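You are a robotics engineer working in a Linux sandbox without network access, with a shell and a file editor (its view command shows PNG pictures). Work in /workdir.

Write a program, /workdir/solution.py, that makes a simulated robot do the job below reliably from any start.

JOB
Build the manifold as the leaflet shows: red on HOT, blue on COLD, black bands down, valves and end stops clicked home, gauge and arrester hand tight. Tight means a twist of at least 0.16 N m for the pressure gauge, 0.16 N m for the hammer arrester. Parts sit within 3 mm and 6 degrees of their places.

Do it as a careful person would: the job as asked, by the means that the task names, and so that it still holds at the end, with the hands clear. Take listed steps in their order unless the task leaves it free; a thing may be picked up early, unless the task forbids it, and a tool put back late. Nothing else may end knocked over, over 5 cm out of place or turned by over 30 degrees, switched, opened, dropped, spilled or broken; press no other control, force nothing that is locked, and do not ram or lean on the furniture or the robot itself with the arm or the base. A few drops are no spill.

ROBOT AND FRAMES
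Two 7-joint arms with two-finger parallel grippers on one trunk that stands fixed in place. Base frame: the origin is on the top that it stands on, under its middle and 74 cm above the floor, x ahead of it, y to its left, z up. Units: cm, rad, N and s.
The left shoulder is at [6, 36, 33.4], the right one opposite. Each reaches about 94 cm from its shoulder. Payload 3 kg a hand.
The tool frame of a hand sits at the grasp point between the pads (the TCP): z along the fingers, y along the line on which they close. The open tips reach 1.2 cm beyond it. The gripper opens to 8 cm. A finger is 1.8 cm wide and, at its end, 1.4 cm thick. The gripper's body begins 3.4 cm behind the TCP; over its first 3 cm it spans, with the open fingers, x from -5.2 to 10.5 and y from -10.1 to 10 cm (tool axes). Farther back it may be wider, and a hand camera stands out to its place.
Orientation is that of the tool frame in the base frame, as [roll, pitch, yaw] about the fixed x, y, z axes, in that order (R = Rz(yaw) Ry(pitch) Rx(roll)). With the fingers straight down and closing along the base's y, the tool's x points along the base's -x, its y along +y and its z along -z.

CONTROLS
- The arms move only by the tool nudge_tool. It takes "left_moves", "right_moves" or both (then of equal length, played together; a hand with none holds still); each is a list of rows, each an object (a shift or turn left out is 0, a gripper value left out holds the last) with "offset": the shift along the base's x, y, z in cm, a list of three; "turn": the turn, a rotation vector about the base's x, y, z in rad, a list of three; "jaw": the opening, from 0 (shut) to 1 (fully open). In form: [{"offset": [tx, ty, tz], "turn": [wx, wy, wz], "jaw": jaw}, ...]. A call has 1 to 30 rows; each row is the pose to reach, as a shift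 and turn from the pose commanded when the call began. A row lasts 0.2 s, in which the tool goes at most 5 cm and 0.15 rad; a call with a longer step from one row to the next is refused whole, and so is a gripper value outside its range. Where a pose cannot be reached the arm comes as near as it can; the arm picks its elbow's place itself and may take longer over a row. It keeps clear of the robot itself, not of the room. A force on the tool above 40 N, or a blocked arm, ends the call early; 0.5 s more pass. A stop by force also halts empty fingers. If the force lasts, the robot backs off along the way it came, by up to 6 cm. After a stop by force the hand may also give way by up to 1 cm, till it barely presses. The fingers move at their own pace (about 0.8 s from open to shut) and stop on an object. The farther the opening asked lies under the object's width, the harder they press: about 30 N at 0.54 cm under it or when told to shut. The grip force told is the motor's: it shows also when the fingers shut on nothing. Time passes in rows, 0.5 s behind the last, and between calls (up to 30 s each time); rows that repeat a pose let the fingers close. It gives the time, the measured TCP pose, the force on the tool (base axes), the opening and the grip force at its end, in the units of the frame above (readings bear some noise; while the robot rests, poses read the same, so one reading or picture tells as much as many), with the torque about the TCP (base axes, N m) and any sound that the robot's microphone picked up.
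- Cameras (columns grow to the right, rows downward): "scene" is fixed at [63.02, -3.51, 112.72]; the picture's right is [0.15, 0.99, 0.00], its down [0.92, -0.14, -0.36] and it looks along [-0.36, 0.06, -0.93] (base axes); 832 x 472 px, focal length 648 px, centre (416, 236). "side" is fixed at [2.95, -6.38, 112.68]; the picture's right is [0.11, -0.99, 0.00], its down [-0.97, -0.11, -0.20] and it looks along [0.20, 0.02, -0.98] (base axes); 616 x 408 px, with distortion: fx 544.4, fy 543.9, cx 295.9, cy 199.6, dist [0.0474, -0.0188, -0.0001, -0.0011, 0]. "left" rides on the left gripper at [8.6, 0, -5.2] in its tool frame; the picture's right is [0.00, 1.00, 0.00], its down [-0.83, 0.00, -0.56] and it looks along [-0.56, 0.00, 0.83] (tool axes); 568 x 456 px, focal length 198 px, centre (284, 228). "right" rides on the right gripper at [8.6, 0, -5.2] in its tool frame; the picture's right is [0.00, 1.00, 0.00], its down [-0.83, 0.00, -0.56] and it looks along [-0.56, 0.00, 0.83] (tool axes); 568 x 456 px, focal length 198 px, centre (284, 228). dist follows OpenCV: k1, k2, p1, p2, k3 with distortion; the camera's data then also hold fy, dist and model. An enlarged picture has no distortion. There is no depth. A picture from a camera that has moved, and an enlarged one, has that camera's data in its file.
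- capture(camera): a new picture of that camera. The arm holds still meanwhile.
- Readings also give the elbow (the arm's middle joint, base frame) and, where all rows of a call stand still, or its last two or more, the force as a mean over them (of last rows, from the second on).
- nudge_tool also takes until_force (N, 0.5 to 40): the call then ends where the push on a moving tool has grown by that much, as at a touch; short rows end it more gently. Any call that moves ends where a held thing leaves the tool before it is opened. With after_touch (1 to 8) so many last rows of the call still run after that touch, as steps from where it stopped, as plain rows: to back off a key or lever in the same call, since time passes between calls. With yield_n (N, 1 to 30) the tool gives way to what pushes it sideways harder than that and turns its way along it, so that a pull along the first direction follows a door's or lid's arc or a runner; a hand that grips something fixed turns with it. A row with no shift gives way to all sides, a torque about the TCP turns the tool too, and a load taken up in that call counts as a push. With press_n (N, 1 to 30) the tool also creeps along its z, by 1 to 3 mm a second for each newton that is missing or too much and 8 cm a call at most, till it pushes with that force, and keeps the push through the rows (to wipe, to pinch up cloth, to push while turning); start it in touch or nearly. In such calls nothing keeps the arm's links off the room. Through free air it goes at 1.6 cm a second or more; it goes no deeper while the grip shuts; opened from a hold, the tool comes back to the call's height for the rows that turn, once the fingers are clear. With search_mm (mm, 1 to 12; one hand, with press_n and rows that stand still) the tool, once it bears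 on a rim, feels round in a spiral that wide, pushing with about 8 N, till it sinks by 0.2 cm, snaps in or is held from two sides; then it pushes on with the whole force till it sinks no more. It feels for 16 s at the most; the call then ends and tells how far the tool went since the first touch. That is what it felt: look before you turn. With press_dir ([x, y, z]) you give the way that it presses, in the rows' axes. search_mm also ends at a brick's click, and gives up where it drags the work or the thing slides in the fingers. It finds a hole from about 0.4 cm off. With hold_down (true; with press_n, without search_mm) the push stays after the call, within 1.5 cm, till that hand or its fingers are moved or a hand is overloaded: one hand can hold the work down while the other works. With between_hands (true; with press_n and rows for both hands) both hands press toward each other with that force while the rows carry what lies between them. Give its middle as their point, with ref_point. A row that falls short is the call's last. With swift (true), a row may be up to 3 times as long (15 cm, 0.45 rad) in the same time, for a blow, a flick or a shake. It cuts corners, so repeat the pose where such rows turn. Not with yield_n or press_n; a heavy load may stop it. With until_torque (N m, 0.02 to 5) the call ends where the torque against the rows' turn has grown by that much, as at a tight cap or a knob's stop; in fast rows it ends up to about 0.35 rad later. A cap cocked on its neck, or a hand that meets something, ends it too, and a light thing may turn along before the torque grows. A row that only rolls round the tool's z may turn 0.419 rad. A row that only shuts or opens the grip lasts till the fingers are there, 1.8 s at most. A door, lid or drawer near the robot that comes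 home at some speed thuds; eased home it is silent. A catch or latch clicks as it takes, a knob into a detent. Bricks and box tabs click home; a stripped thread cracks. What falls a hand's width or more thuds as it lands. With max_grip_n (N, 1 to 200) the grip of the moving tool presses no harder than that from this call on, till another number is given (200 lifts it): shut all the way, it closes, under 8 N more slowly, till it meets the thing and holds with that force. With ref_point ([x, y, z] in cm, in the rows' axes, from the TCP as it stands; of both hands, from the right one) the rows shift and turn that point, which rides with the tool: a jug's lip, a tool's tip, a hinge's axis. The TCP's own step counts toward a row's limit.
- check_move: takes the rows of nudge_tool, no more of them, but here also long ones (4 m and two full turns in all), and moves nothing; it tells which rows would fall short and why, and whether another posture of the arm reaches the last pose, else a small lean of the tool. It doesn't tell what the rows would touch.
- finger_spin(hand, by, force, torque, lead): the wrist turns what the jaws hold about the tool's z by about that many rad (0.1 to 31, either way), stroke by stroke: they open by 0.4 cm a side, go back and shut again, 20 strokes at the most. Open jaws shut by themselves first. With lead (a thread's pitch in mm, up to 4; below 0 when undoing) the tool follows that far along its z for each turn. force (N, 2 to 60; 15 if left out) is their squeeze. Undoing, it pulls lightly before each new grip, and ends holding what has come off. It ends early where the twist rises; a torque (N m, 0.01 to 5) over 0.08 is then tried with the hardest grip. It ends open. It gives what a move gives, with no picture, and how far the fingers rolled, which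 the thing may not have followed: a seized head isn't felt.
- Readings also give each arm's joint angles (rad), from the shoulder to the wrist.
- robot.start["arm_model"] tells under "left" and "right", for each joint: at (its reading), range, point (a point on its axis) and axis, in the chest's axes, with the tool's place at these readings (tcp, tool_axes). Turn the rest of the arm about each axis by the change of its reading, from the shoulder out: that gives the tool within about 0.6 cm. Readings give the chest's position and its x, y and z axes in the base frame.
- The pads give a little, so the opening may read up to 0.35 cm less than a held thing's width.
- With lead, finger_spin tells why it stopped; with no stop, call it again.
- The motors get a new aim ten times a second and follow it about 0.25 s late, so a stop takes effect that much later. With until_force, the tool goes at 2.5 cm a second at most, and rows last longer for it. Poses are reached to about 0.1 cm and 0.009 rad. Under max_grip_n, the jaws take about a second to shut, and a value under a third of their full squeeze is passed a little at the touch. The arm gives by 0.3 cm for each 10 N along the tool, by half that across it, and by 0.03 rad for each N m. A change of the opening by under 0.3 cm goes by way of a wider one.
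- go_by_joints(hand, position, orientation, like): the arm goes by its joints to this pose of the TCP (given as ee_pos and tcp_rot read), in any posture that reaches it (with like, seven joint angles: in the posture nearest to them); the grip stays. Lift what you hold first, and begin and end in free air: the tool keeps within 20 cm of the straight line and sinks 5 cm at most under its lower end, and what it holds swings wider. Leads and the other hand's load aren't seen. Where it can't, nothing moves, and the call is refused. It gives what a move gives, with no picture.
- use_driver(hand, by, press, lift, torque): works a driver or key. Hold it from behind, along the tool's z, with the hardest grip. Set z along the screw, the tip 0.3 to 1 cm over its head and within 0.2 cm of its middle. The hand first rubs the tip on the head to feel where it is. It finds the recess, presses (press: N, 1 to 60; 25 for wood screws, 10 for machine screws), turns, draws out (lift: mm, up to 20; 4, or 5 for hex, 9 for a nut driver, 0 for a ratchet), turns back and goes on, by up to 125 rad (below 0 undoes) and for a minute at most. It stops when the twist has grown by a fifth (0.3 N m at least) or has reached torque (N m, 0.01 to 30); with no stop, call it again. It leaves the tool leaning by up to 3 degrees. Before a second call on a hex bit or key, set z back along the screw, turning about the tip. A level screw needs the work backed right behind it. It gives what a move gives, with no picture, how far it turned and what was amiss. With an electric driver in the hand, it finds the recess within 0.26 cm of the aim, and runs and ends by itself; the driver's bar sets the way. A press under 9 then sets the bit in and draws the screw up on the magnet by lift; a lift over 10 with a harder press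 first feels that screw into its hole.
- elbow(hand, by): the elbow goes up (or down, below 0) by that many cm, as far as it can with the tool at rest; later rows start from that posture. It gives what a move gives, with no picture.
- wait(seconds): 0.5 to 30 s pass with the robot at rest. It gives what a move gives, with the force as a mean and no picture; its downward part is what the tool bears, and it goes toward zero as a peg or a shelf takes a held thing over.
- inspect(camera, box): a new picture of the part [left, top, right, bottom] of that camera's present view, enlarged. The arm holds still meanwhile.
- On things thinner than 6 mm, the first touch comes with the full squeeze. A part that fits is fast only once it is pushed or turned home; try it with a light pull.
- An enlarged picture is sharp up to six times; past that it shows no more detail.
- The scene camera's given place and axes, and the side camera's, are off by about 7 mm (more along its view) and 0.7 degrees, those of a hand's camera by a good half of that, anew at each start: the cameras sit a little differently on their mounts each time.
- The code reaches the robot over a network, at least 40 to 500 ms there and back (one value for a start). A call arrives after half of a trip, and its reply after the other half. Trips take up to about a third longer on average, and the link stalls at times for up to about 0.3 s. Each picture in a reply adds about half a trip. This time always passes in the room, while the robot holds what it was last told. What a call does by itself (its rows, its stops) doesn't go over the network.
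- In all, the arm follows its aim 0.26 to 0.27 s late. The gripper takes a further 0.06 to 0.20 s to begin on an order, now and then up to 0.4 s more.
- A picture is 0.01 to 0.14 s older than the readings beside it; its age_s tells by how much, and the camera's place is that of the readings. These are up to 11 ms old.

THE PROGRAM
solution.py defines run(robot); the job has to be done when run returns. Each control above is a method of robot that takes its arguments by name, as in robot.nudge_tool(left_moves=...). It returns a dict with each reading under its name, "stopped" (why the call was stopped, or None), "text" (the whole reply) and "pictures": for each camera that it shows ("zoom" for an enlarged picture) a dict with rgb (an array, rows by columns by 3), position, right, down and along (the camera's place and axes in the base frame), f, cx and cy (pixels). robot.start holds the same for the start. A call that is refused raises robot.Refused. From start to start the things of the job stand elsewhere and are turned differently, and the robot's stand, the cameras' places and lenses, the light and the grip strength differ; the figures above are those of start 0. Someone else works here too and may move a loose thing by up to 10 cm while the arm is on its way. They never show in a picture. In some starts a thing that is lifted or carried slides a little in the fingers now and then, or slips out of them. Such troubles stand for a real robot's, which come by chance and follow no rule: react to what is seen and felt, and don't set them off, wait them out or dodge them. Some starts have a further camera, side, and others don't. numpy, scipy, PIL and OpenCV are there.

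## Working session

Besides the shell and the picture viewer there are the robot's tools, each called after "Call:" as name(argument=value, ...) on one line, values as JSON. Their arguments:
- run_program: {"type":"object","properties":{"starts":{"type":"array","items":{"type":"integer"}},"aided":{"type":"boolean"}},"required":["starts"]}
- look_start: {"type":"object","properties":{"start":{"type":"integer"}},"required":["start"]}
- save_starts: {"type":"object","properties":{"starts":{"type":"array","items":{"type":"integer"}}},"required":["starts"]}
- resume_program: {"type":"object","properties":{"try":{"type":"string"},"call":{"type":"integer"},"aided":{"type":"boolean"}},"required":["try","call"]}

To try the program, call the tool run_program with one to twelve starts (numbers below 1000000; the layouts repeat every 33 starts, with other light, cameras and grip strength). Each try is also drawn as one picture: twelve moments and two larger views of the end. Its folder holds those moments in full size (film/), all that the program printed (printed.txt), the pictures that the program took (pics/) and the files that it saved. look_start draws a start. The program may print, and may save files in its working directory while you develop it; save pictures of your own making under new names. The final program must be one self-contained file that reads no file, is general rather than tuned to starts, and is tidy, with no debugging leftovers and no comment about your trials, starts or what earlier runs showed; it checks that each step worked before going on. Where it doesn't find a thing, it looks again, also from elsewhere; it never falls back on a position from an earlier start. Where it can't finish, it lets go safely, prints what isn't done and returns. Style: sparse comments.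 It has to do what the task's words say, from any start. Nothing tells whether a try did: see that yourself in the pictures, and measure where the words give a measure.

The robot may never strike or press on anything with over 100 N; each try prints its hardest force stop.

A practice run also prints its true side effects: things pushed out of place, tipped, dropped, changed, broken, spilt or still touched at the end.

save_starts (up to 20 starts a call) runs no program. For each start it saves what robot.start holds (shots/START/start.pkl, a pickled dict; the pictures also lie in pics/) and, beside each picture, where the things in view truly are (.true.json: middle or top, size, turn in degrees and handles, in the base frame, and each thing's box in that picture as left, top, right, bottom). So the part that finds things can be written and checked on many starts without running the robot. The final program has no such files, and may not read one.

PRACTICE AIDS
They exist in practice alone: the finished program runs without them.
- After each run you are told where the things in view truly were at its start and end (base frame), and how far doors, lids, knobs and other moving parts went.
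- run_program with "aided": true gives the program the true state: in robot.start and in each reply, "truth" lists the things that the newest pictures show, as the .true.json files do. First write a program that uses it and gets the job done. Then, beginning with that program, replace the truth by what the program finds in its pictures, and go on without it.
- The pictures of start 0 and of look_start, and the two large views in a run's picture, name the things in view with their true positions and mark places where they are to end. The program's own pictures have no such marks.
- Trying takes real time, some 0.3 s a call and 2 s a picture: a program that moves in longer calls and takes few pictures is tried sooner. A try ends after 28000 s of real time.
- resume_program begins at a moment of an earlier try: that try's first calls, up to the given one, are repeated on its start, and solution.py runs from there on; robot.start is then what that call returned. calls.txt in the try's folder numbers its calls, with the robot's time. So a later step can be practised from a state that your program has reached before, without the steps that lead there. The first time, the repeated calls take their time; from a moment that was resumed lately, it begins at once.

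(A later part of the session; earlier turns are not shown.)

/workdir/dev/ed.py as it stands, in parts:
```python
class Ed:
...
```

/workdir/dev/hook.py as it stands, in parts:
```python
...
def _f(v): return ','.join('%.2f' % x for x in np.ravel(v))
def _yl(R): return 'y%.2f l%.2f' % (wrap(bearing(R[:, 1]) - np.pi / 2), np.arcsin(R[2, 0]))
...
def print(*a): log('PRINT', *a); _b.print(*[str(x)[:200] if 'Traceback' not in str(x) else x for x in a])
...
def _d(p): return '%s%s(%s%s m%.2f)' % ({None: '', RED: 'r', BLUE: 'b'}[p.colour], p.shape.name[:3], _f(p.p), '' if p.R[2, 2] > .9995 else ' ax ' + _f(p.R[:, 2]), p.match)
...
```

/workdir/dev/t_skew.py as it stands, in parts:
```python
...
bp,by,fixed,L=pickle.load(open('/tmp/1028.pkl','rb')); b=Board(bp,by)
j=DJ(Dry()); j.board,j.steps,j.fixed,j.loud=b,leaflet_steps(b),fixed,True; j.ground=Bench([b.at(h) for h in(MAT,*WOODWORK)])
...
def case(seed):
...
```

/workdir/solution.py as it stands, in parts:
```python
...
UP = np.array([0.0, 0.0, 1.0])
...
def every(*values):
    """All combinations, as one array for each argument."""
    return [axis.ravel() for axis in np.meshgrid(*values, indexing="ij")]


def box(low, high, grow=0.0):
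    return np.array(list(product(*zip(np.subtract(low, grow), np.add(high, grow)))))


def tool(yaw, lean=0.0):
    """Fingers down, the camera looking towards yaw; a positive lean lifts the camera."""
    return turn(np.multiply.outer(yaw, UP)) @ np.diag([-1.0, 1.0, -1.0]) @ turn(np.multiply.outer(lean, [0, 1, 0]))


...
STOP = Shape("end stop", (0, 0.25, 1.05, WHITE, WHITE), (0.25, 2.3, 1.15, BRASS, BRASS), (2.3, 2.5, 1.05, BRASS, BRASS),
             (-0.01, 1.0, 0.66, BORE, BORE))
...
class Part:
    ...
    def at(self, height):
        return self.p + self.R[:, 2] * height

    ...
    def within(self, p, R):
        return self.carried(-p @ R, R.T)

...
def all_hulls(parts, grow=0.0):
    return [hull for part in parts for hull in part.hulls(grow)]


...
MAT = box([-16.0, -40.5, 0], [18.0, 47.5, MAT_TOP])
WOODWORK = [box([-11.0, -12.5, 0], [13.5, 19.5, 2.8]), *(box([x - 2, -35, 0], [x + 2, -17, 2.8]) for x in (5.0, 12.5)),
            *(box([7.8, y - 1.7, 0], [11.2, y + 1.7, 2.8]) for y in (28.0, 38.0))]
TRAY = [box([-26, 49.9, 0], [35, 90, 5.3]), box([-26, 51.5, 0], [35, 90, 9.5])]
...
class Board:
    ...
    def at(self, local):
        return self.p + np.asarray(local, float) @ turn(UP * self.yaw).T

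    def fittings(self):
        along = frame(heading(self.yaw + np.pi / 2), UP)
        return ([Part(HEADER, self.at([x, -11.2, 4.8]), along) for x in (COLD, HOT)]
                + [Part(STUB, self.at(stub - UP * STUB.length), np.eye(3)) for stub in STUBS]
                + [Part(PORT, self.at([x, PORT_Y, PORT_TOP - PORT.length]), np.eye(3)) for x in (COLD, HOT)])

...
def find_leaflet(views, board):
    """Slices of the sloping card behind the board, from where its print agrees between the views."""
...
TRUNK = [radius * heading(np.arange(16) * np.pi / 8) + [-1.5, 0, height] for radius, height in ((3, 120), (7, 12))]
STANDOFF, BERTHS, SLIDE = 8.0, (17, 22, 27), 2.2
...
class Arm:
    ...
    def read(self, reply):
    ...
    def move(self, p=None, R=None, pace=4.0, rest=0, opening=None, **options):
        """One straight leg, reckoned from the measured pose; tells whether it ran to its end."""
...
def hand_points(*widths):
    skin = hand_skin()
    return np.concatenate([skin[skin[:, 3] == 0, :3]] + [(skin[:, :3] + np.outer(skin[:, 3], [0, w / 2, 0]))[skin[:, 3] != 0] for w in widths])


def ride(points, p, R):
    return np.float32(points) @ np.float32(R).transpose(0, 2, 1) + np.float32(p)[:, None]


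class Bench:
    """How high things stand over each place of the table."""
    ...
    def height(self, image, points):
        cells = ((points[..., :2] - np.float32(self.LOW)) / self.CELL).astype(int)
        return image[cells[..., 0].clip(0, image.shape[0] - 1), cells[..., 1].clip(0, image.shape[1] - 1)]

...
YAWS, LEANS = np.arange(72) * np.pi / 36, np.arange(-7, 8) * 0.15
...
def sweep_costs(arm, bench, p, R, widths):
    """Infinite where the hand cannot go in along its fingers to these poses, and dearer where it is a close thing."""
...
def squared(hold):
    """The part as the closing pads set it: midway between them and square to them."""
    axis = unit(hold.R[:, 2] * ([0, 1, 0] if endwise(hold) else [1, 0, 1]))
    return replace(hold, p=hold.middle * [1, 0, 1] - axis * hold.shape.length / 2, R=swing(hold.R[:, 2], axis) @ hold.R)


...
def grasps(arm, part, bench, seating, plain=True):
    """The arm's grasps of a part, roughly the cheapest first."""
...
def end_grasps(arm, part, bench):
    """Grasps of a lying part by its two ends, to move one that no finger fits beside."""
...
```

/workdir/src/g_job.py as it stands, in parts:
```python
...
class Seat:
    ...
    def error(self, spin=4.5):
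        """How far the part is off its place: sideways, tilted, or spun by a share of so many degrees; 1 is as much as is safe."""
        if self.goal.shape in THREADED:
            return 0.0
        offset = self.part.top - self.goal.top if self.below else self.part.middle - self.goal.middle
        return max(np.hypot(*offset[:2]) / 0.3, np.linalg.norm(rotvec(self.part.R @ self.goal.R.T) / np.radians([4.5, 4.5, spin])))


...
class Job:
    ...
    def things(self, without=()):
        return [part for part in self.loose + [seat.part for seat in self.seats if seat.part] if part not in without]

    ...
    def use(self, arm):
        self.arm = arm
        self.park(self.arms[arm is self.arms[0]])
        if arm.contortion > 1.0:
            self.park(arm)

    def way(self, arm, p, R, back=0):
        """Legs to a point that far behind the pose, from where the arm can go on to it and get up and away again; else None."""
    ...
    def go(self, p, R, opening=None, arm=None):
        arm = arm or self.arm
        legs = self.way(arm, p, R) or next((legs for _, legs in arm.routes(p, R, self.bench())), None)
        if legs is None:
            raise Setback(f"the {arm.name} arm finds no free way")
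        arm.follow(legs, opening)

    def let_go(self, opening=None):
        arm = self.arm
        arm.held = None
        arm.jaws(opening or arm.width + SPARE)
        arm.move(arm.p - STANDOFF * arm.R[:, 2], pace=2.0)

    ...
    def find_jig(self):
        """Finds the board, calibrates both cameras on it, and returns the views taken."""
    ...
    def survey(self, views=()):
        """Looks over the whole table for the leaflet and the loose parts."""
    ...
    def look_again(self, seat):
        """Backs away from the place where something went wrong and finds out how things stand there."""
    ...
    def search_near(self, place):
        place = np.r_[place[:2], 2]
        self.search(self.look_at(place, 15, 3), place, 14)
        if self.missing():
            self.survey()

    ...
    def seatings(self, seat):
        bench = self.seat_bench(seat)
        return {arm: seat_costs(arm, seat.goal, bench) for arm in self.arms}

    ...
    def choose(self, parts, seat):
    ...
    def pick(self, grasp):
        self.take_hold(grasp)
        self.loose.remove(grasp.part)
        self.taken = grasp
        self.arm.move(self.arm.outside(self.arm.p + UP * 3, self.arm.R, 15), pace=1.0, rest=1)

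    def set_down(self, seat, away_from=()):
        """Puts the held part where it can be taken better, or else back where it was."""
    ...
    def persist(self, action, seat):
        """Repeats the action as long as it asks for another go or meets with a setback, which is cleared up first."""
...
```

```bash
cd /workdir && cat dev/ed.py; grep -n "\.fixed\|\.room(" src/*.py | grep -v "^src/f_" | cut -c1-150; python3 - <<'E'
exec(open('/workdir/dev/ed.py').read())
e=Ed('e_')
e('''    def room(self, points, p, R, wide=False):
        """For each tool pose, the least gap under points that ride with the tool."""
        world = ride(points, p, R)
        return (world[..., 2] - self.height(self.wide if wide else self.tight, world)).min(1)
''','''    def gaps(self, points, wide):
        return points[..., 2] - self.height(self.wide if wide else self.tight, points)

    def room(self, points, p, R, wide=False):
        """For each tool pose, the least gap under points that ride with the tool."""
        return self.gaps(ride(points, p, R), wide).min(1)


class RoofedBench(Bench):
    """A bench with a sloping card, which the hand may pass under as well as over."""
    DEPTH = 4.0

    def __init__(self, hulls, card):
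        super().__init__(hulls)
        self.card = Bench(card)

    def gaps(self, points, wide):
        over = self.card.gaps(points, wide)
        return np.minimum(super().gaps(points, wide), np.maximum(over, -over - self.DEPTH))
''')
g=Ed('g_')
g('''        self.fixed, self.barred = [box([-20, -76, 0], [100, 76, 25])], None
''','''        self.fixed, self.leaflet, self.barred = [box([-20, -76, 0], [100, 76, 25])], [], None
''')
g('''    def bench(self, without=(), extra=()):
        return Bench(TRUNK + self.fixed + all_hulls(self.things(without) + list(extra)))
''','''    def bench(self, without=(), extra=(), roofed=False):
        hulls = TRUNK + self.fixed + all_hulls(self.things(without) + list(extra))
        return RoofedBench(hulls, self.leaflet) if roofed else Bench(hulls + self.leaflet)

    def under_leaflet(self, grasp, back=0.0):
        return Bench(self.leaflet).room(hand_points(grasp.opening) - UP * back, grasp.p[None], grasp.R[None])[0] < 0
''')
g('''            furniture = find_leaflet(views, board) + [board.at(hull) for hull in TRAY]
            woodwork = [board.at(hull) for hull in (MAT, *WOODWORK)]
            self.fixed = furniture + woodwork + all_hulls(board.fittings())
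            self.ground, self.barred = Bench(woodwork), Bench(furniture + TRUNK)
''','''            tray, woodwork = [board.at(hull) for hull in TRAY], [board.at(hull) for hull in (MAT, *WOODWORK)]
            self.fixed, self.leaflet = tray + woodwork + all_hulls(board.fittings()), find_leaflet(views, board)
            self.ground, self.barred = Bench(woodwork), Bench(self.leaflet + tray + TRUNK)
''')
g('''        for grasp in islice(self.options(parts, self.seatings(seat), {part: self.bench([part]) for part in parts}), 80):
            self.use(grasp.arm)
''','''        """The best grasp that an arm finds its way to; it reaches in under the leaflet only once nothing else was found."""
        options = self.options(parts, self.seatings(seat), {part: self.bench([part], roofed=seat.surveys > 0) for part in parts})
        for grasp in islice((grasp for grasp in options if not self.under_leaflet(grasp, STANDOFF)), 80):
            self.use(grasp.arm)
''')
g('''        self.taken = grasp
        self.arm.move(''','''        self.taken = grasp
        if self.under_leaflet(grasp):
            self.arm.move(self.arm.p - STANDOFF * self.arm.R[:, 2], pace=1.0, rest=1)
        self.arm.move(''')
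E
cat > dev/x_leaf.py <<'E'

def _dbuild(self):
    self.survey(self.find_jig())
    rg = np.random.default_rng(int(abs(self.arms[0].camera.error.sum()) * 1e6))
    seat, arm = self.steps[-1][0], self.arms[1]
    foot, edge = self.leaflet[0].min(0)[:2]
    done = 0
    for part in sorted([p for p in self.loose if p.shape is STOP], key=lambda p: p.standing):
        if done == 2: break
        part = min(self.loose, key=lambda q: np.linalg.norm(q.middle - part.middle))
        try:
            self.use(arm)
            bench = self.bench([part])
            cands = [g for g in end_grasps(arm, part, bench) if g.R[2, 0] < -0.4][:10] * (rg.random() < 0.6)
            cands += [g for g in grasps(arm, part, bench, self.seatings(seat)[arm]) if 0.8 > g.R[2, 0] > 0.74][:10]
            for g in cands:
                hold = squared(part.within(g.p, g.R))
                yaw, x = every(YAWS, foot + np.arange(8, 15, 0.5))
                R = tool(yaw, np.arcsin(g.R[2, 0]))
                target = np.stack([x, 0 * x + edge - 1.4, 0 * x + 1.3], -1)
                p = target - R @ hold.middle
                ok = [k for k in rg.permutation(np.flatnonzero(np.isfinite(sweep_costs(arm, self.bench([part], roofed=True), p, R, [g.opening]))))
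                      if not self.under_leaflet(replace(g, p=p[k], R=R[k]), STANDOFF)]
                if ok and self.way(arm, g.p, g.R, -STANDOFF * g.R[:, 2]): break
            else:
                continue
            done += 1
            self.pick(g)
            p, R, target = p[ok[0]], R[ok[0]], target[ok[0]]
            self.go(p - STANDOFF * R[:, 2], R)
            arm.move(p, R, pace=0.5, rest=2, until_force=3)
            self.loose.append(arm.load)
            self.let_go()
            self.search_near(target)
            near = [q for q in self.loose if np.linalg.norm(q.middle - target) < 5]
            print('placed', _f(target), [_d(q) for q in near])
            for seat.surveys in (0, 1):
                grasp = self.choose(near, seat)
                print(' surveys', seat.surveys, grasp and (round(grasp.cost), _yl(grasp.R), self.under_leaflet(grasp)))
                if grasp:
                    self.pick(grasp)
                    self.set_down(seat)
                    print('  recovered', _d(self.loose[-1]))
                    break
        except Setback as e:
            print('SETBACK', e)
            self.doubt = e.place
            if e.place is not None: self.look_again(seat)
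    self.steps = [[seat]]
Job.build = _dbuild
E
diff src_058/g_job.py src/g_job.py | wc -l; ./mk.sh dev/x_leaf.py
```

```text
class Ed:
    def __init__(s,name):
        import glob
        s.p=glob.glob(f'/workdir/src/{name}*.py')[0]; s.s=open(s.p).read()
    def __call__(s,a,b,n=1):
        assert s.s.count(a)>=1,('MISSING',a)
        assert n==0 or s.s.count(a)==n,('COUNT',s.s.count(a),a)
        s.s=s.s.replace(a,b); open(s.p,'w').write(s.s)
    def between(s,a,b,new):
        i=s.s.index(a); j=s.s.index(b,i+len(a)) if b else len(s.s)
        s.s=s.s[:i]+new+s.s[j:]; open(s.p,'w').write(s.s)
src/e_arm.py:159:        return bench.room(WRIST, centre, frame(R[:, :, 2], out), wide=True)
src/e_arm.py:200:            return bench.room(points, *passed, wide), self.wrist_room(bench, *passed)
src/e_arm.py:206:            load = bench.room(np.concatenate(self.held.hulls()), *passed, wide=True).min() if self.held else np.inf
src/g_job.py:60:        self.fixed, self.barred = [box([-20, -76, 0], [100, 76, 25])], None
src/g_job.py:72:        return Bench(TRUNK + self.fixed + all_hulls(self.things(without) + list(extra)))
src/g_job.py:145:                self.fixed = [box([-20, -76, 0], [100, 76, 12]), board.at(box([22, -60, 0], [60, 60, 25]))]
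src/g_job.py:170:            self.fixed = furniture + woodwork + all_hulls(board.fittings())
32
```

```bash
cd /workdir && python3 - <<'E'
s=open('/workdir/dev/t_skew.py').read()
s=s[:s.index('bad=[]')]+'''
j.leaflet,j.fixed=fixed[:25],fixed[25:]
for seed in (0,4,64,73,82,153):
    q=case(seed); j.loose=[q]; seat.part,seat.fast,seat.surveys=None,False,0; j.tried=[]; j.loud=True; t=time.time()
    try: j.persist(j.fit,seat); r='ok'
    except (Stuck,Setback) as e: r='STUCK %s'%e
    print(seed,r,seat.surveys,'%.0f'%(time.time()-t),flush=True)
'''
open('/workdir/dev/t_hollow2.py','w').write(s)
E
timeout 300 python3 dev/t_hollow2.py src 0
```

```text
   end(64.6,-24.3,1.1 ax -0.4,-0.9,-0.0) r 10.8 (-1.74, 0.9) -0.3,0.1,0.6 mg 9.00 -> in end stop 3 on COLD (2.34, -0.7)
0 ok 1 2
   end(61.0,-24.6,1.1 ax 1.0,-0.2,0.0) r 30.0 (1.42, -0.45) -0.6,-0.2,1.2 mg 9.00 -> put 60.5,-33.9,1.1 0.7,-0.7,0.0 (0.79, -0.0)
   end(60.5,-33.9,1.1 ax 0.7,-0.7,0.0) r 6.3 (-0.79, 0.85) -0.4,-0.0,0.2 mg 9.00 -> in end stop 3 on COLD (2.37, -0.72)
4 ok 1 4
   end(60.6,-24.8,1.1 ax 0.9,0.4,0.0) r 29.4 (1.98, -0.45) -0.3,-0.2,1.2 mg 9.00 -> put 60.5,-33.9,1.2 0.7,-0.7,0.0 (0.79, 0.0)
   end(60.5,-33.9,1.2 ax 0.7,-0.7,0.0) r 6.3 (-0.79, 0.85) -0.4,0.0,0.2 mg 9.00 -> in end stop 3 on COLD (2.37, -0.72)
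64 ok 1 4
   end(61.5,-24.6,1.1 ax 1.0,0.2,0.0) r 27.8 (1.77, -0.45) -0.3,-0.2,0.9 mg 9.00 -> put 60.5,-33.9,1.1 0.7,-0.7,-0.0 (0.79, 0.0)
   end(60.5,-33.9,1.1 ax 0.7,-0.7,-0.0) r 6.3 (-0.79, 0.85) -0.4,0.0,0.2 mg 9.00 -> in end stop 3 on COLD (2.37, -0.72)
73 ok 1 4
   end(64.3,-24.8,1.1 ax 0.9,-0.4,0.0) r 31.3 (-1.81, 0.9) -0.3,0.2,0.3 mg 9.00 -> put 60.5,-33.9,1.2 -0.0,-1.0,0.0 (-3.14, 0.0)
   end(60.5,-33.9,1.2 ax -0.0,-1.0,0.0) r 6.7 (-1.57, 0.85) -0.4,-0.0,0.2 mg 9.00 -> in end stop 3 on COLD (2.3, -0.72)
82 ok 1 4
   end(60.3,-24.9,1.1 ax 0.8,0.6,0.0) r 60.4 (-2.04, 0.9) -0.2,-2.3,0.5 mg 9.00 -> put 60.5,-33.9,1.1 0.3,1.0,0.0 (-1.83, 0.9)
   end(60.5,-33.9,1.1 ax 0.3,1.0,0.0) r 19.4 (1.31, 0.2) 0.3,-0.0,0.4 mg 9.00 -> put 56.5,-33.9,1.2 0.7,-0.7,0.0 (-0.79, 0.2)
   end(56.5,-33.9,1.2 ax 0.7,-0.7,0.0) r 6.3 (-0.79, 0.85) -0.4,0.0,0.2 mg 9.00 -> in end stop 3 on COLD (2.36, -0.72)
153 ok 1 11
```

Call:
run_program(starts=[3,4,6,18,22,28], aided=false)

```text
start 3: the program ran to its end; ended at 253 s after 187 calls; force stops 0; side effects: none; picture: runs/059_start3/film.png
truly, at the start (base frame, cm): red riser pipe middle [50.0, -34.5, 4.8], turned -90.0 degrees; blue riser pipe middle [50.0, -27.5, 4.8], turned -90.0 degrees; blue riser pipe middle [50.0, -20.5, 4.8], turned -90.0 degrees; red riser pipe middle [42.5, -34.5, 4.8], turned -90.0 degrees; blue riser pipe middle [42.5, -27.5, 4.8], turned -90.0 degrees; red riser pipe middle [42.5, -20.5, 4.8], turned -90.0 degrees; red stop valve middle [26.9, 38.6, 3.9], turned 176.0 degrees; blue stop valve middle [28.5, 32.0, 3.9], turned -90.0 degrees; blue stop valve middle [28.5, 25.0, 3.9], turned -90.0 degrees; red stop valve middle [36.0, 39.0, 3.9], turned -90.0 degrees; blue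 stop valve middle [36.0, 32.0, 3.9], turned -90.0 degrees; red stop valve middle [38.5, 25.9, 3.9], turned 89.0 degrees; push-fit end stop middle [27.5, -20.5, 2.2], turned -90.0 degrees; push-fit end stop middle [22.0, -22.7, 2.2], turned 89.0 degrees; push-fit end stop middle [19.6, -32.4, 1.2], turned -88.0 degrees; push-fit end stop middle [34.0, -20.5, 2.2], turned -90.0 degrees
truly, at the end (base frame, cm): red riser pipe middle [50.0, -34.5, 4.8], turned -90.0 degrees; blue riser pipe middle [50.0, -27.5, 4.8], turned -90.0 degrees; blue riser pipe middle [50.0, -20.5, 4.8], turned -90.0 degrees; red riser pipe middle [42.5, -34.5, 4.8], turned -90.0 degrees; blue riser pipe middle [42.5, -27.5, 4.8], turned -90.0 degrees; red riser pipe middle [42.5, -20.5, 4.8], turned -90.0 degrees; red stop valve middle [26.9, 38.6, 3.9], turned 176.0 degrees; blue stop valve middle [28.5, 32.0, 3.9], turned -90.0 degrees; blue stop valve middle [28.5, 25.0, 3.9], turned -90.0 degrees; red stop valve middle [36.0, 39.0, 3.9], turned -90.0 degrees; blue stop valve middle [36.0, 32.0, 3.9], turned -90.0 degrees; red stop valve middle [38.5, 25.9, 3.9], turned 89.0 degrees; push-fit end stop middle [65.5, -30.2, 1.3], turned -111.0 degrees; push-fit end stop middle [22.0, -22.7, 2.2], turned 89.0 degrees; push-fit end stop middle [19.6, -32.4, 1.2], turned -88.0 degrees; push-fit end stop middle [34.0, -20.5, 2.2], turned -90.0 degrees
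placed 68.79,-19.98,1.30 ['end(68.80,-20.07,0.00 m0.87)']
 surveys 0 None
 surveys 1 (4, 'y1.66 l-0.45', np.True_)
  recovered end(65.51,-29.98,0.00 m0.79)
Not done: end stop 1 on HOT

start 4: the program ran to its end; ended at 408 s after 255 calls; force stops 0; side effects: none; picture: runs/059_start4/film.png
truly, at the start (base frame, cm): red riser pipe middle [50.0, -34.5, 4.8], turned -90.0 degrees; blue riser pipe middle [50.0, -27.5, 4.8], turned -90.0 degrees; blue riser pipe middle [50.0, -20.5, 4.8], turned -90.0 degrees; red riser pipe middle [42.5, -34.5, 4.8], turned -90.0 degrees; blue riser pipe middle [42.5, -27.5, 4.8], turned -90.0 degrees; red riser pipe middle [42.5, -20.5, 4.8], turned -90.0 degrees; red stop valve middle [28.5, 39.0, 3.9], turned -90.0 degrees; blue stop valve middle [28.8, 44.6, 3.9], turned -162.0 degrees; blue stop valve middle [25.5, 25.7, 3.9], turned 63.0 degrees; red stop valve middle [36.0, 39.0, 3.9], turned -90.0 degrees; blue stop valve middle [39.1, 34.0, 3.9], turned -95.0 degrees; red stop valve middle [36.0, 25.0, 3.9], turned -90.0 degrees; push-fit end stop middle [23.9, -17.6, 2.2], turned -71.0 degrees; push-fit end stop middle [18.5, -23.2, 1.2], turned -91.0 degrees; push-fit end stop middle [27.5, -37.4, 2.2], turned -21.0 degrees; push-fit end stop middle [43.7, -17.0, 2.2], turned 176.0 degrees
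truly, at the end (base frame, cm): red riser pipe middle [50.0, -34.5, 4.8], turned -90.0 degrees; blue riser pipe middle [50.0, -27.5, 4.8], turned -90.0 degrees; blue riser pipe middle [50.0, -20.5, 4.8], turned -90.0 degrees; red riser pipe middle [42.5, -34.5, 4.8], turned -90.0 degrees; blue riser pipe middle [42.5, -27.5, 4.8], turned -90.0 degrees; red riser pipe middle [42.5, -20.5, 4.8], turned -90.0 degrees; red stop valve middle [28.5, 39.0, 3.9], turned -90.0 degrees; blue stop valve middle [28.8, 44.6, 3.9], turned -162.0 degrees; blue stop valve middle [25.5, 25.7, 3.9], turned 63.0 degrees; red stop valve middle [36.0, 39.0, 3.9], turned -90.0 degrees; blue stop valve middle [39.1, 34.0, 3.9], turned -95.0 degrees; red stop valve middle [36.0, 25.0, 3.9], turned -90.0 degrees; push-fit end stop middle [23.9, -17.6, 2.2], turned -71.0 degrees; push-fit end stop middle [18.5, -23.2, 1.2], turned -91.0 degrees; push-fit end stop middle [15.6, -9.9, 1.3], turned -56.0 degrees; push-fit end stop middle [43.7, -17.0, 2.2], turned 176.0 degrees
placed 69.30,-22.23,1.30 ['end(69.26,-22.20,0.00 m0.89)']
 surveys 0 None
 surveys 1 (4, 'y-1.31 l0.90', np.True_)
  recovered end(65.53,-31.97,0.00 m0.99)
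placed 69.30,-22.23,1.30 ['end(69.25,-22.28,0.00 m0.81)']
 surveys 0 None
 surveys 1 (7, 'y1.66 l-0.45', np.True_)
  recovered end(15.52,-10.00,0.00 m0.82)
Not done: end stop 1 on HOT

start 6: the program ran to its end; ended at 429 s after 276 calls; force stops 0; side effects: none; picture: runs/059_start6/film.png
truly, at the start (base frame, cm): red riser pipe middle [45.0, -34.5, 4.8], turned -90.0 degrees; blue riser pipe middle [45.0, -27.5, 4.8], turned -90.0 degrees; blue riser pipe middle [45.0, -20.5, 4.8], turned -90.0 degrees; red riser pipe middle [37.5, -34.5, 4.8], turned -90.0 degrees; blue riser pipe middle [37.5, -27.5, 4.8], turned -90.0 degrees; red riser pipe middle [37.5, -20.5, 4.8], turned -90.0 degrees; red stop valve middle [23.5, 39.0, 3.9], turned -90.0 degrees; blue stop valve middle [23.5, 32.0, 3.9], turned -90.0 degrees; blue stop valve middle [23.5, 25.0, 3.9], turned -90.0 degrees; red stop valve middle [31.0, 39.0, 3.9], turned -90.0 degrees; blue stop valve middle [31.0, 32.0, 3.9], turned -90.0 degrees; red stop valve middle [31.0, 25.0, 3.9], turned -90.0 degrees; push-fit end stop middle [13.9, -17.3, 1.2], turned 87.0 degrees; push-fit end stop middle [22.5, -27.5, 2.2], turned -90.0 degrees; push-fit end stop middle [21.0, -41.1, 2.2], turned 76.0 degrees; push-fit end stop middle [25.7, -21.2, 2.2], turned 95.0 degrees
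truly, at the end (base frame, cm): red riser pipe middle [45.0, -34.5, 4.8], turned -90.0 degrees; blue riser pipe middle [45.0, -27.5, 4.8], turned -90.0 degrees; blue riser pipe middle [45.0, -20.5, 4.8], turned -90.0 degrees; red riser pipe middle [37.5, -34.5, 4.8], turned -90.0 degrees; blue riser pipe middle [37.5, -27.5, 4.8], turned -90.0 degrees; red riser pipe middle [37.5, -20.5, 4.8], turned -90.0 degrees; red stop valve middle [23.5, 39.0, 3.9], turned -90.0 degrees; blue stop valve middle [23.5, 32.0, 3.9], turned -90.0 degrees; blue stop valve middle [23.5, 25.0, 3.9], turned -90.0 degrees; red stop valve middle [31.0, 39.0, 3.9], turned -90.0 degrees; blue stop valve middle [31.0, 32.0, 3.9], turned -90.0 degrees; red stop valve middle [31.0, 25.0, 3.9], turned -90.0 degrees; push-fit end stop middle [60.5, -31.9, 1.2], turned 45.0 degrees; push-fit end stop middle [22.5, -27.5, 2.2], turned -90.0 degrees; push-fit end stop middle [52.1, -25.8, 1.3], turned -77.0 degrees; push-fit end stop middle [25.7, -21.2, 2.2], turned 95.0 degrees
placed 63.28,-22.57,1.30 ['end(62.11,-23.03,1.15 ax 0.98,0.21,-0.08 m0.83)']
 surveys 0 None
 surveys 1 (27, 'y1.78 l-0.30', np.True_)
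  recovered end(59.61,-30.99,1.22 ax 0.72,-0.70,-0.03 m0.81)
placed 65.28,-22.57,1.30 ['end(65.21,-22.50,0.00 m0.83)']
 surveys 0 None
 surveys 1 (3, 'y-1.05 l0.75', np.True_)
SETBACK the end stop slipped out of the fingers
Not done: end stop 1 on HOT

start 18: the program ran to its end; ended at 384 s after 259 calls; force stops 0; side effects: none; picture: runs/059_start18/film.png
truly, at the start (base frame, cm): red riser pipe middle [45.0, -34.5, 4.8], turned -90.0 degrees; blue riser pipe middle [45.0, -27.5, 4.8], turned -90.0 degrees; blue riser pipe middle [45.0, -20.5, 4.8], turned -90.0 degrees; red riser pipe middle [37.5, -34.5, 4.8], turned -90.0 degrees; blue riser pipe middle [37.5, -27.5, 4.8], turned -90.0 degrees; red riser pipe middle [37.5, -20.5, 4.8], turned -90.0 degrees; red stop valve middle [23.5, 39.0, 3.9], turned -90.0 degrees; blue stop valve middle [23.5, 32.0, 3.9], turned -90.0 degrees; blue stop valve middle [23.5, 25.0, 3.9], turned -90.0 degrees; red stop valve middle [31.0, 39.0, 3.9], turned -90.0 degrees; blue stop valve middle [31.0, 32.0, 3.9], turned -90.0 degrees; red stop valve middle [31.0, 25.0, 3.9], turned -90.0 degrees; push-fit end stop middle [14.3, -21.6, 1.2], turned -87.0 degrees; push-fit end stop middle [22.5, -33.5, 2.2], turned 73.0 degrees; push-fit end stop middle [26.1, -41.2, 2.2], turned -40.0 degrees; push-fit end stop middle [49.6, -6.0, 2.2], turned -90.0 degrees
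truly, at the end (base frame, cm): red riser pipe middle [45.0, -34.5, 4.8], turned -90.0 degrees; blue riser pipe middle [45.0, -27.5, 4.8], turned -90.0 degrees; blue riser pipe middle [45.0, -20.5, 4.8], turned -90.0 degrees; red riser pipe middle [37.5, -34.5, 4.8], turned -90.0 degrees; blue riser pipe middle [37.5, -27.5, 4.8], turned -90.0 degrees; red riser pipe middle [37.5, -20.5, 4.8], turned -90.0 degrees; red stop valve middle [23.5, 39.0, 3.9], turned -90.0 degrees; blue stop valve middle [23.5, 32.0, 3.9], turned -90.0 degrees; blue stop valve middle [23.5, 25.0, 3.9], turned -90.0 degrees; red stop valve middle [31.0, 39.0, 3.9], turned -90.0 degrees; blue stop valve middle [31.0, 32.0, 3.9], turned -90.0 degrees; red stop valve middle [31.0, 25.0, 3.9], turned -90.0 degrees; push-fit end stop middle [14.3, -21.6, 1.2], turned -87.0 degrees; push-fit end stop middle [22.5, -33.5, 2.2], turned 73.0 degrees; push-fit end stop middle [54.6, -32.1, 1.3], turned -40.0 degrees; push-fit end stop middle [49.6, -6.0, 2.2], turned -90.0 degrees
placed 65.81,-21.88,1.30 ['end(65.70,-21.89,0.00 m0.82)']
 surveys 0 None
 surveys 1 (3, 'y-0.96 l0.75', np.True_)
  recovered end(60.51,-31.98,0.00 m0.92)
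placed 65.81,-21.88,1.30 ['end(65.75,-21.88,0.00 m0.92)']
 surveys 0 None
 surveys 1 (7, 'y1.66 l-0.45', np.True_)
  recovered end(54.51,-31.98,0.00 m0.78)
Not done: end stop 1 on HOT

start 22: the program ran to its end; ended at 354 s after 262 calls; force stops 0; side effects: none; picture: runs/059_start22/film.png
truly, at the start (base frame, cm): red riser pipe middle [45.0, -34.5, 4.8], turned -90.0 degrees; blue riser pipe middle [45.0, -27.5, 4.8], turned -90.0 degrees; blue riser pipe middle [45.0, -20.5, 4.8], turned -90.0 degrees; red riser pipe middle [37.5, -34.5, 4.8], turned -90.0 degrees; blue riser pipe middle [37.5, -27.5, 4.8], turned -90.0 degrees; red riser pipe middle [37.5, -20.5, 4.8], turned -90.0 degrees; red stop valve middle [23.5, 39.0, 3.9], turned -90.0 degrees; blue stop valve middle [25.3, 33.7, 3.9], turned -86.0 degrees; blue stop valve middle [24.9, 24.4, 3.9], turned -58.0 degrees; red stop valve middle [36.7, 38.1, 3.9], turned 40.0 degrees; blue stop valve middle [31.0, 32.0, 3.9], turned -90.0 degrees; red stop valve middle [31.0, 25.0, 3.9], turned -90.0 degrees; push-fit end stop middle [13.5, -17.0, 1.1], turned -86.0 degrees; push-fit end stop middle [17.2, -28.1, 2.2], turned -151.0 degrees; push-fit end stop middle [24.4, -39.5, 2.2], turned -41.0 degrees; push-fit end stop middle [48.9, -13.2, 2.2], turned -39.0 degrees
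truly, at the end (base frame, cm): red riser pipe middle [45.0, -34.5, 4.8], turned -90.0 degrees; blue riser pipe middle [45.0, -27.5, 4.8], turned -90.0 degrees; blue riser pipe middle [45.0, -20.5, 4.8], turned -90.0 degrees; red riser pipe middle [37.5, -34.5, 4.8], turned -90.0 degrees; blue riser pipe middle [37.5, -27.5, 4.8], turned -90.0 degrees; red riser pipe middle [37.5, -20.5, 4.8], turned -90.0 degrees; red stop valve middle [23.5, 39.0, 3.9], turned -90.0 degrees; blue stop valve middle [25.3, 33.7, 3.9], turned -86.0 degrees; blue stop valve middle [24.9, 24.4, 3.9], turned -58.0 degrees; red stop valve middle [36.7, 38.1, 3.9], turned 40.0 degrees; blue stop valve middle [31.0, 32.0, 3.9], turned -90.0 degrees; red stop valve middle [31.0, 25.0, 3.9], turned -90.0 degrees; push-fit end stop middle [13.5, -17.0, 1.1], turned -86.0 degrees; push-fit end stop middle [17.2, -28.1, 2.2], turned -151.0 degrees; push-fit end stop middle [54.6, -34.1, 1.3], turned -71.0 degrees; push-fit end stop middle [48.9, -13.2, 2.2], turned -39.0 degrees
placed 66.30,-21.74,1.30 ['end(66.21,-21.56,0.00 m0.91)']
 surveys 0 None
 surveys 1 (3, 'y-1.13 l0.75', np.True_)
  recovered end(60.50,-31.99,0.00 m0.98)
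placed 64.30,-21.74,1.30 ['end(64.34,-21.79,0.00 m0.87)']
 surveys 0 None
 surveys 1 (4, 'y1.66 l-0.45', np.True_)
  recovered end(54.50,-33.99,0.00 m0.93)
Not done: end stop 1 on HOT

start 28: the program ran to its end; ended at 416 s after 252 calls; force stops 0; side effects: none; picture: runs/059_start28/film.png
truly, at the start (base frame, cm): red riser pipe middle [50.0, -34.5, 4.8], turned -90.0 degrees; blue riser pipe middle [50.0, -27.5, 4.8], turned -90.0 degrees; blue riser pipe middle [50.0, -20.5, 4.8], turned -90.0 degrees; red riser pipe middle [42.5, -34.5, 4.8], turned -90.0 degrees; blue riser pipe middle [42.5, -27.5, 4.8], turned -90.0 degrees; red riser pipe middle [42.5, -20.5, 4.8], turned -90.0 degrees; red stop valve middle [28.5, 39.0, 3.9], turned -90.0 degrees; blue stop valve middle [28.5, 32.0, 3.9], turned -90.0 degrees; blue stop valve middle [28.5, 25.0, 3.9], turned -90.0 degrees; red stop valve middle [38.4, 39.8, 3.9], turned 50.0 degrees; blue stop valve middle [36.0, 32.0, 3.9], turned -90.0 degrees; red stop valve middle [36.0, 25.0, 3.9], turned -90.0 degrees; push-fit end stop middle [27.5, -20.5, 2.2], turned -90.0 degrees; push-fit end stop middle [25.0, -28.6, 2.2], turned -2.0 degrees; push-fit end stop middle [18.7, -32.6, 1.1], turned 91.0 degrees; push-fit end stop middle [31.8, -18.2, 2.2], turned 72.0 degrees
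truly, at the end (base frame, cm): red riser pipe middle [50.0, -34.5, 4.8], turned -90.0 degrees; blue riser pipe middle [50.0, -27.5, 4.8], turned -90.0 degrees; blue riser pipe middle [50.0, -20.5, 4.8], turned -90.0 degrees; red riser pipe middle [42.5, -34.5, 4.8], turned -90.0 degrees; blue riser pipe middle [42.5, -27.5, 4.8], turned -90.0 degrees; red riser pipe middle [42.5, -20.5, 4.8], turned -90.0 degrees; red stop valve middle [28.5, 39.0, 3.9], turned -90.0 degrees; blue stop valve middle [28.5, 32.0, 3.9], turned -90.0 degrees; blue stop valve middle [28.5, 25.0, 3.9], turned -90.0 degrees; red stop valve middle [38.4, 39.8, 3.9], turned 50.0 degrees; blue stop valve middle [36.0, 32.0, 3.9], turned -90.0 degrees; red stop valve middle [36.0, 25.0, 3.9], turned -90.0 degrees; push-fit end stop middle [15.6, -2.0, 1.3], turned -41.0 degrees; push-fit end stop middle [65.4, -31.8, 1.3], turned -13.0 degrees; push-fit end stop middle [18.7, -32.6, 1.1], turned 91.0 degrees; push-fit end stop middle [31.8, -18.2, 2.2], turned 72.0 degrees
placed 69.81,-21.49,1.30 ['end(69.87,-21.35,0.00 m0.87)']
 surveys 0 None
 surveys 1 (3, 'y-1.22 l0.75', np.True_)
  recovered end(65.50,-31.99,0.00 m0.94)
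placed 69.31,-21.49,1.30 ['end(69.33,-21.57,0.00 m0.85)']
 surveys 0 None
 surveys 1 (7, 'y1.66 l-0.45', np.True_)
  recovered end(15.51,-1.98,0.00 m0.67)
Not done: end stop 1 on HOT
```

```bash
cd /workdir && tail -12 runs/059_start6/log.txt | cut -c1-220; grep -h "stopped\|heard" runs/059_start*/log.txt | cut -c1-160; cat src/[a-y]_*.py > solution.py; rm -rf src_060; cp -r src src_060; python3 -c "import solution"; python3 -m pyflakes solution.py 2>&1 | head; grep -n "_S\[\|log(\|pickle\|open(" solution.py | grep -v "np.log" | head; wc -l solution.py; diff <(cat src_058/[a-y]_*.py) solution.py
```

```text
[239 369] PRINT placed 65.28,-22.57,1.30 ['end(65.21,-22.50,0.00 m0.83)']
[239 369] PRINT  surveys 0 None
[241 373] PRINT  surveys 1 (3, 'y-1.05 l0.75', np.True_)
[241 373] GRASP right end(65.21,-22.50,0.00 m0.83) y-1.05 l0.75 cost 3.3 open 3.5
[252 393]   held end(-1.17,-0.00,1.33 ax 0.68,0.00,-0.73 m0.94) w 2.19
[254 397] set_down 0
[257 401]   stopped: stopped in row 4 (right hand): the held thing left the tool; the commanded pose is now the measured one
[257 401]   heard thud
[257 401] PRINT SETBACK the end stop slipped out of the fingers
[273 424] search 68.05,-27.19,2.00 14 views 41 3 [1, 1, 6, 6, 6] end(59.61,-30.94,1.37 ax 0.70,-0.70,-0.14 m0.71) missing []
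[276 429] PRINT Not done: end stop 1 on HOT
[276 429] end
[257 401]   stopped: stopped in row 4 (right hand): the held thing left the tool; the commanded pose is now the measured one
[257 401]   heard thud
python3.13: No module named pyflakes
1945 solution.py
1036a1037,1039
>     def gaps(self, points, wide):
>         return points[..., 2] - self.height(self.wide if wide else self.tight, points)
> 
1039,1040c1042,1055
<         world = ride(points, p, R)
<         return (world[..., 2] - self.height(self.wide if wide else self.tight, world)).min(1)
---
>         return self.gaps(ride(points, p, R), wide).min(1)
> 
> 
> class RoofedBench(Bench):
>     """A bench with a sloping card, which the hand may pass under as well as over."""
>     DEPTH = 4.0
> 
>     def __init__(self, hulls, card):
>         super().__init__(hulls)
>         self.card = Bench(card)
> 
>     def gaps(self, points, wide):
>         over = self.card.gaps(points, wide)
>         return np.minimum(super().gaps(points, wide), np.maximum(over, -over - self.DEPTH))
1163c1178,1179
<         return every(bearing(axis) + np.add.outer([0, np.pi], [0, -0.2, 0.2]), leans, np.arange(-3, 3) / 4, [0, -0.6, 0.6, -1.2, 1.2, -2.2, 2.2],
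---
>         skews = [0, -0.2, 0.2] + [-0.4, 0.4] * (part.shape is STOP)
>         return every(bearing(axis) + np.add.outer([0, np.pi], skews), leans, np.arange(-3, 3) / 4, [0, -0.6, 0.6, -1.2, 1.2, -2.2, 2.2],
1206c1222
<     cost += 3 * np.abs(y) + np.abs(x) + 1.5 * z + 4 * ramp(-contact, -1.4, -0.3) + 15 * np.abs(held_axis[:, 1])
---
>     cost += 3 * np.abs(y) + np.abs(x) + 1.5 * z + 4 * ramp(-contact, -1.4, -0.3) + np.interp(np.abs(held_axis[:, 1]), [0, 0.25, 0.4], [0, 3.75, 30])
1336c1352
<         self.fixed, self.barred = [box([-20, -76, 0], [100, 76, 25])], None
---
>         self.fixed, self.leaflet, self.barred = [box([-20, -76, 0], [100, 76, 25])], [], None
1347,1348c1363,1368
<     def bench(self, without=(), extra=()):
<         return Bench(TRUNK + self.fixed + all_hulls(self.things(without) + list(extra)))
---
>     def bench(self, without=(), extra=(), roofed=False):
>         hulls = TRUNK + self.fixed + all_hulls(self.things(without) + list(extra))
>         return RoofedBench(hulls, self.leaflet) if roofed else Bench(hulls + self.leaflet)
> 
>     def under_leaflet(self, grasp, back=0.0):
>         return Bench(self.leaflet).room(hand_points(grasp.opening) - UP * back, grasp.p[None], grasp.R[None])[0] < 0
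1444,1447c1464,1466
<             furniture = find_leaflet(views, board) + [board.at(hull) for hull in TRAY]
<             woodwork = [board.at(hull) for hull in (MAT, *WOODWORK)]
<             self.fixed = furniture + woodwork + all_hulls(board.fittings())
<             self.ground, self.barred = Bench(woodwork), Bench(furniture + TRUNK)
---
>             tray, woodwork = [board.at(hull) for hull in TRAY], [board.at(hull) for hull in (MAT, *WOODWORK)]
>             self.fixed, self.leaflet = tray + woodwork + all_hulls(board.fittings()), find_leaflet(views, board)
>             self.ground, self.barred = Bench(woodwork), Bench(self.leaflet + tray + TRUNK)
1595c1614,1616
<         for grasp in islice(self.options(parts, self.seatings(seat), {part: self.bench([part]) for part in parts}), 80):
---
>         """The best grasp that an arm finds its way to; it reaches in under the leaflet only once nothing else was found."""
>         options = self.options(parts, self.seatings(seat), {part: self.bench([part], roofed=seat.surveys > 0) for part in parts})
>         for grasp in islice((grasp for grasp in options if not self.under_leaflet(grasp, STANDOFF)), 80):
1629a1651,1652
>         if self.under_leaflet(grasp):
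>             self.arm.move(self.arm.p - STANDOFF * self.arm.R[:, 2], pace=1.0, rest=1)
```

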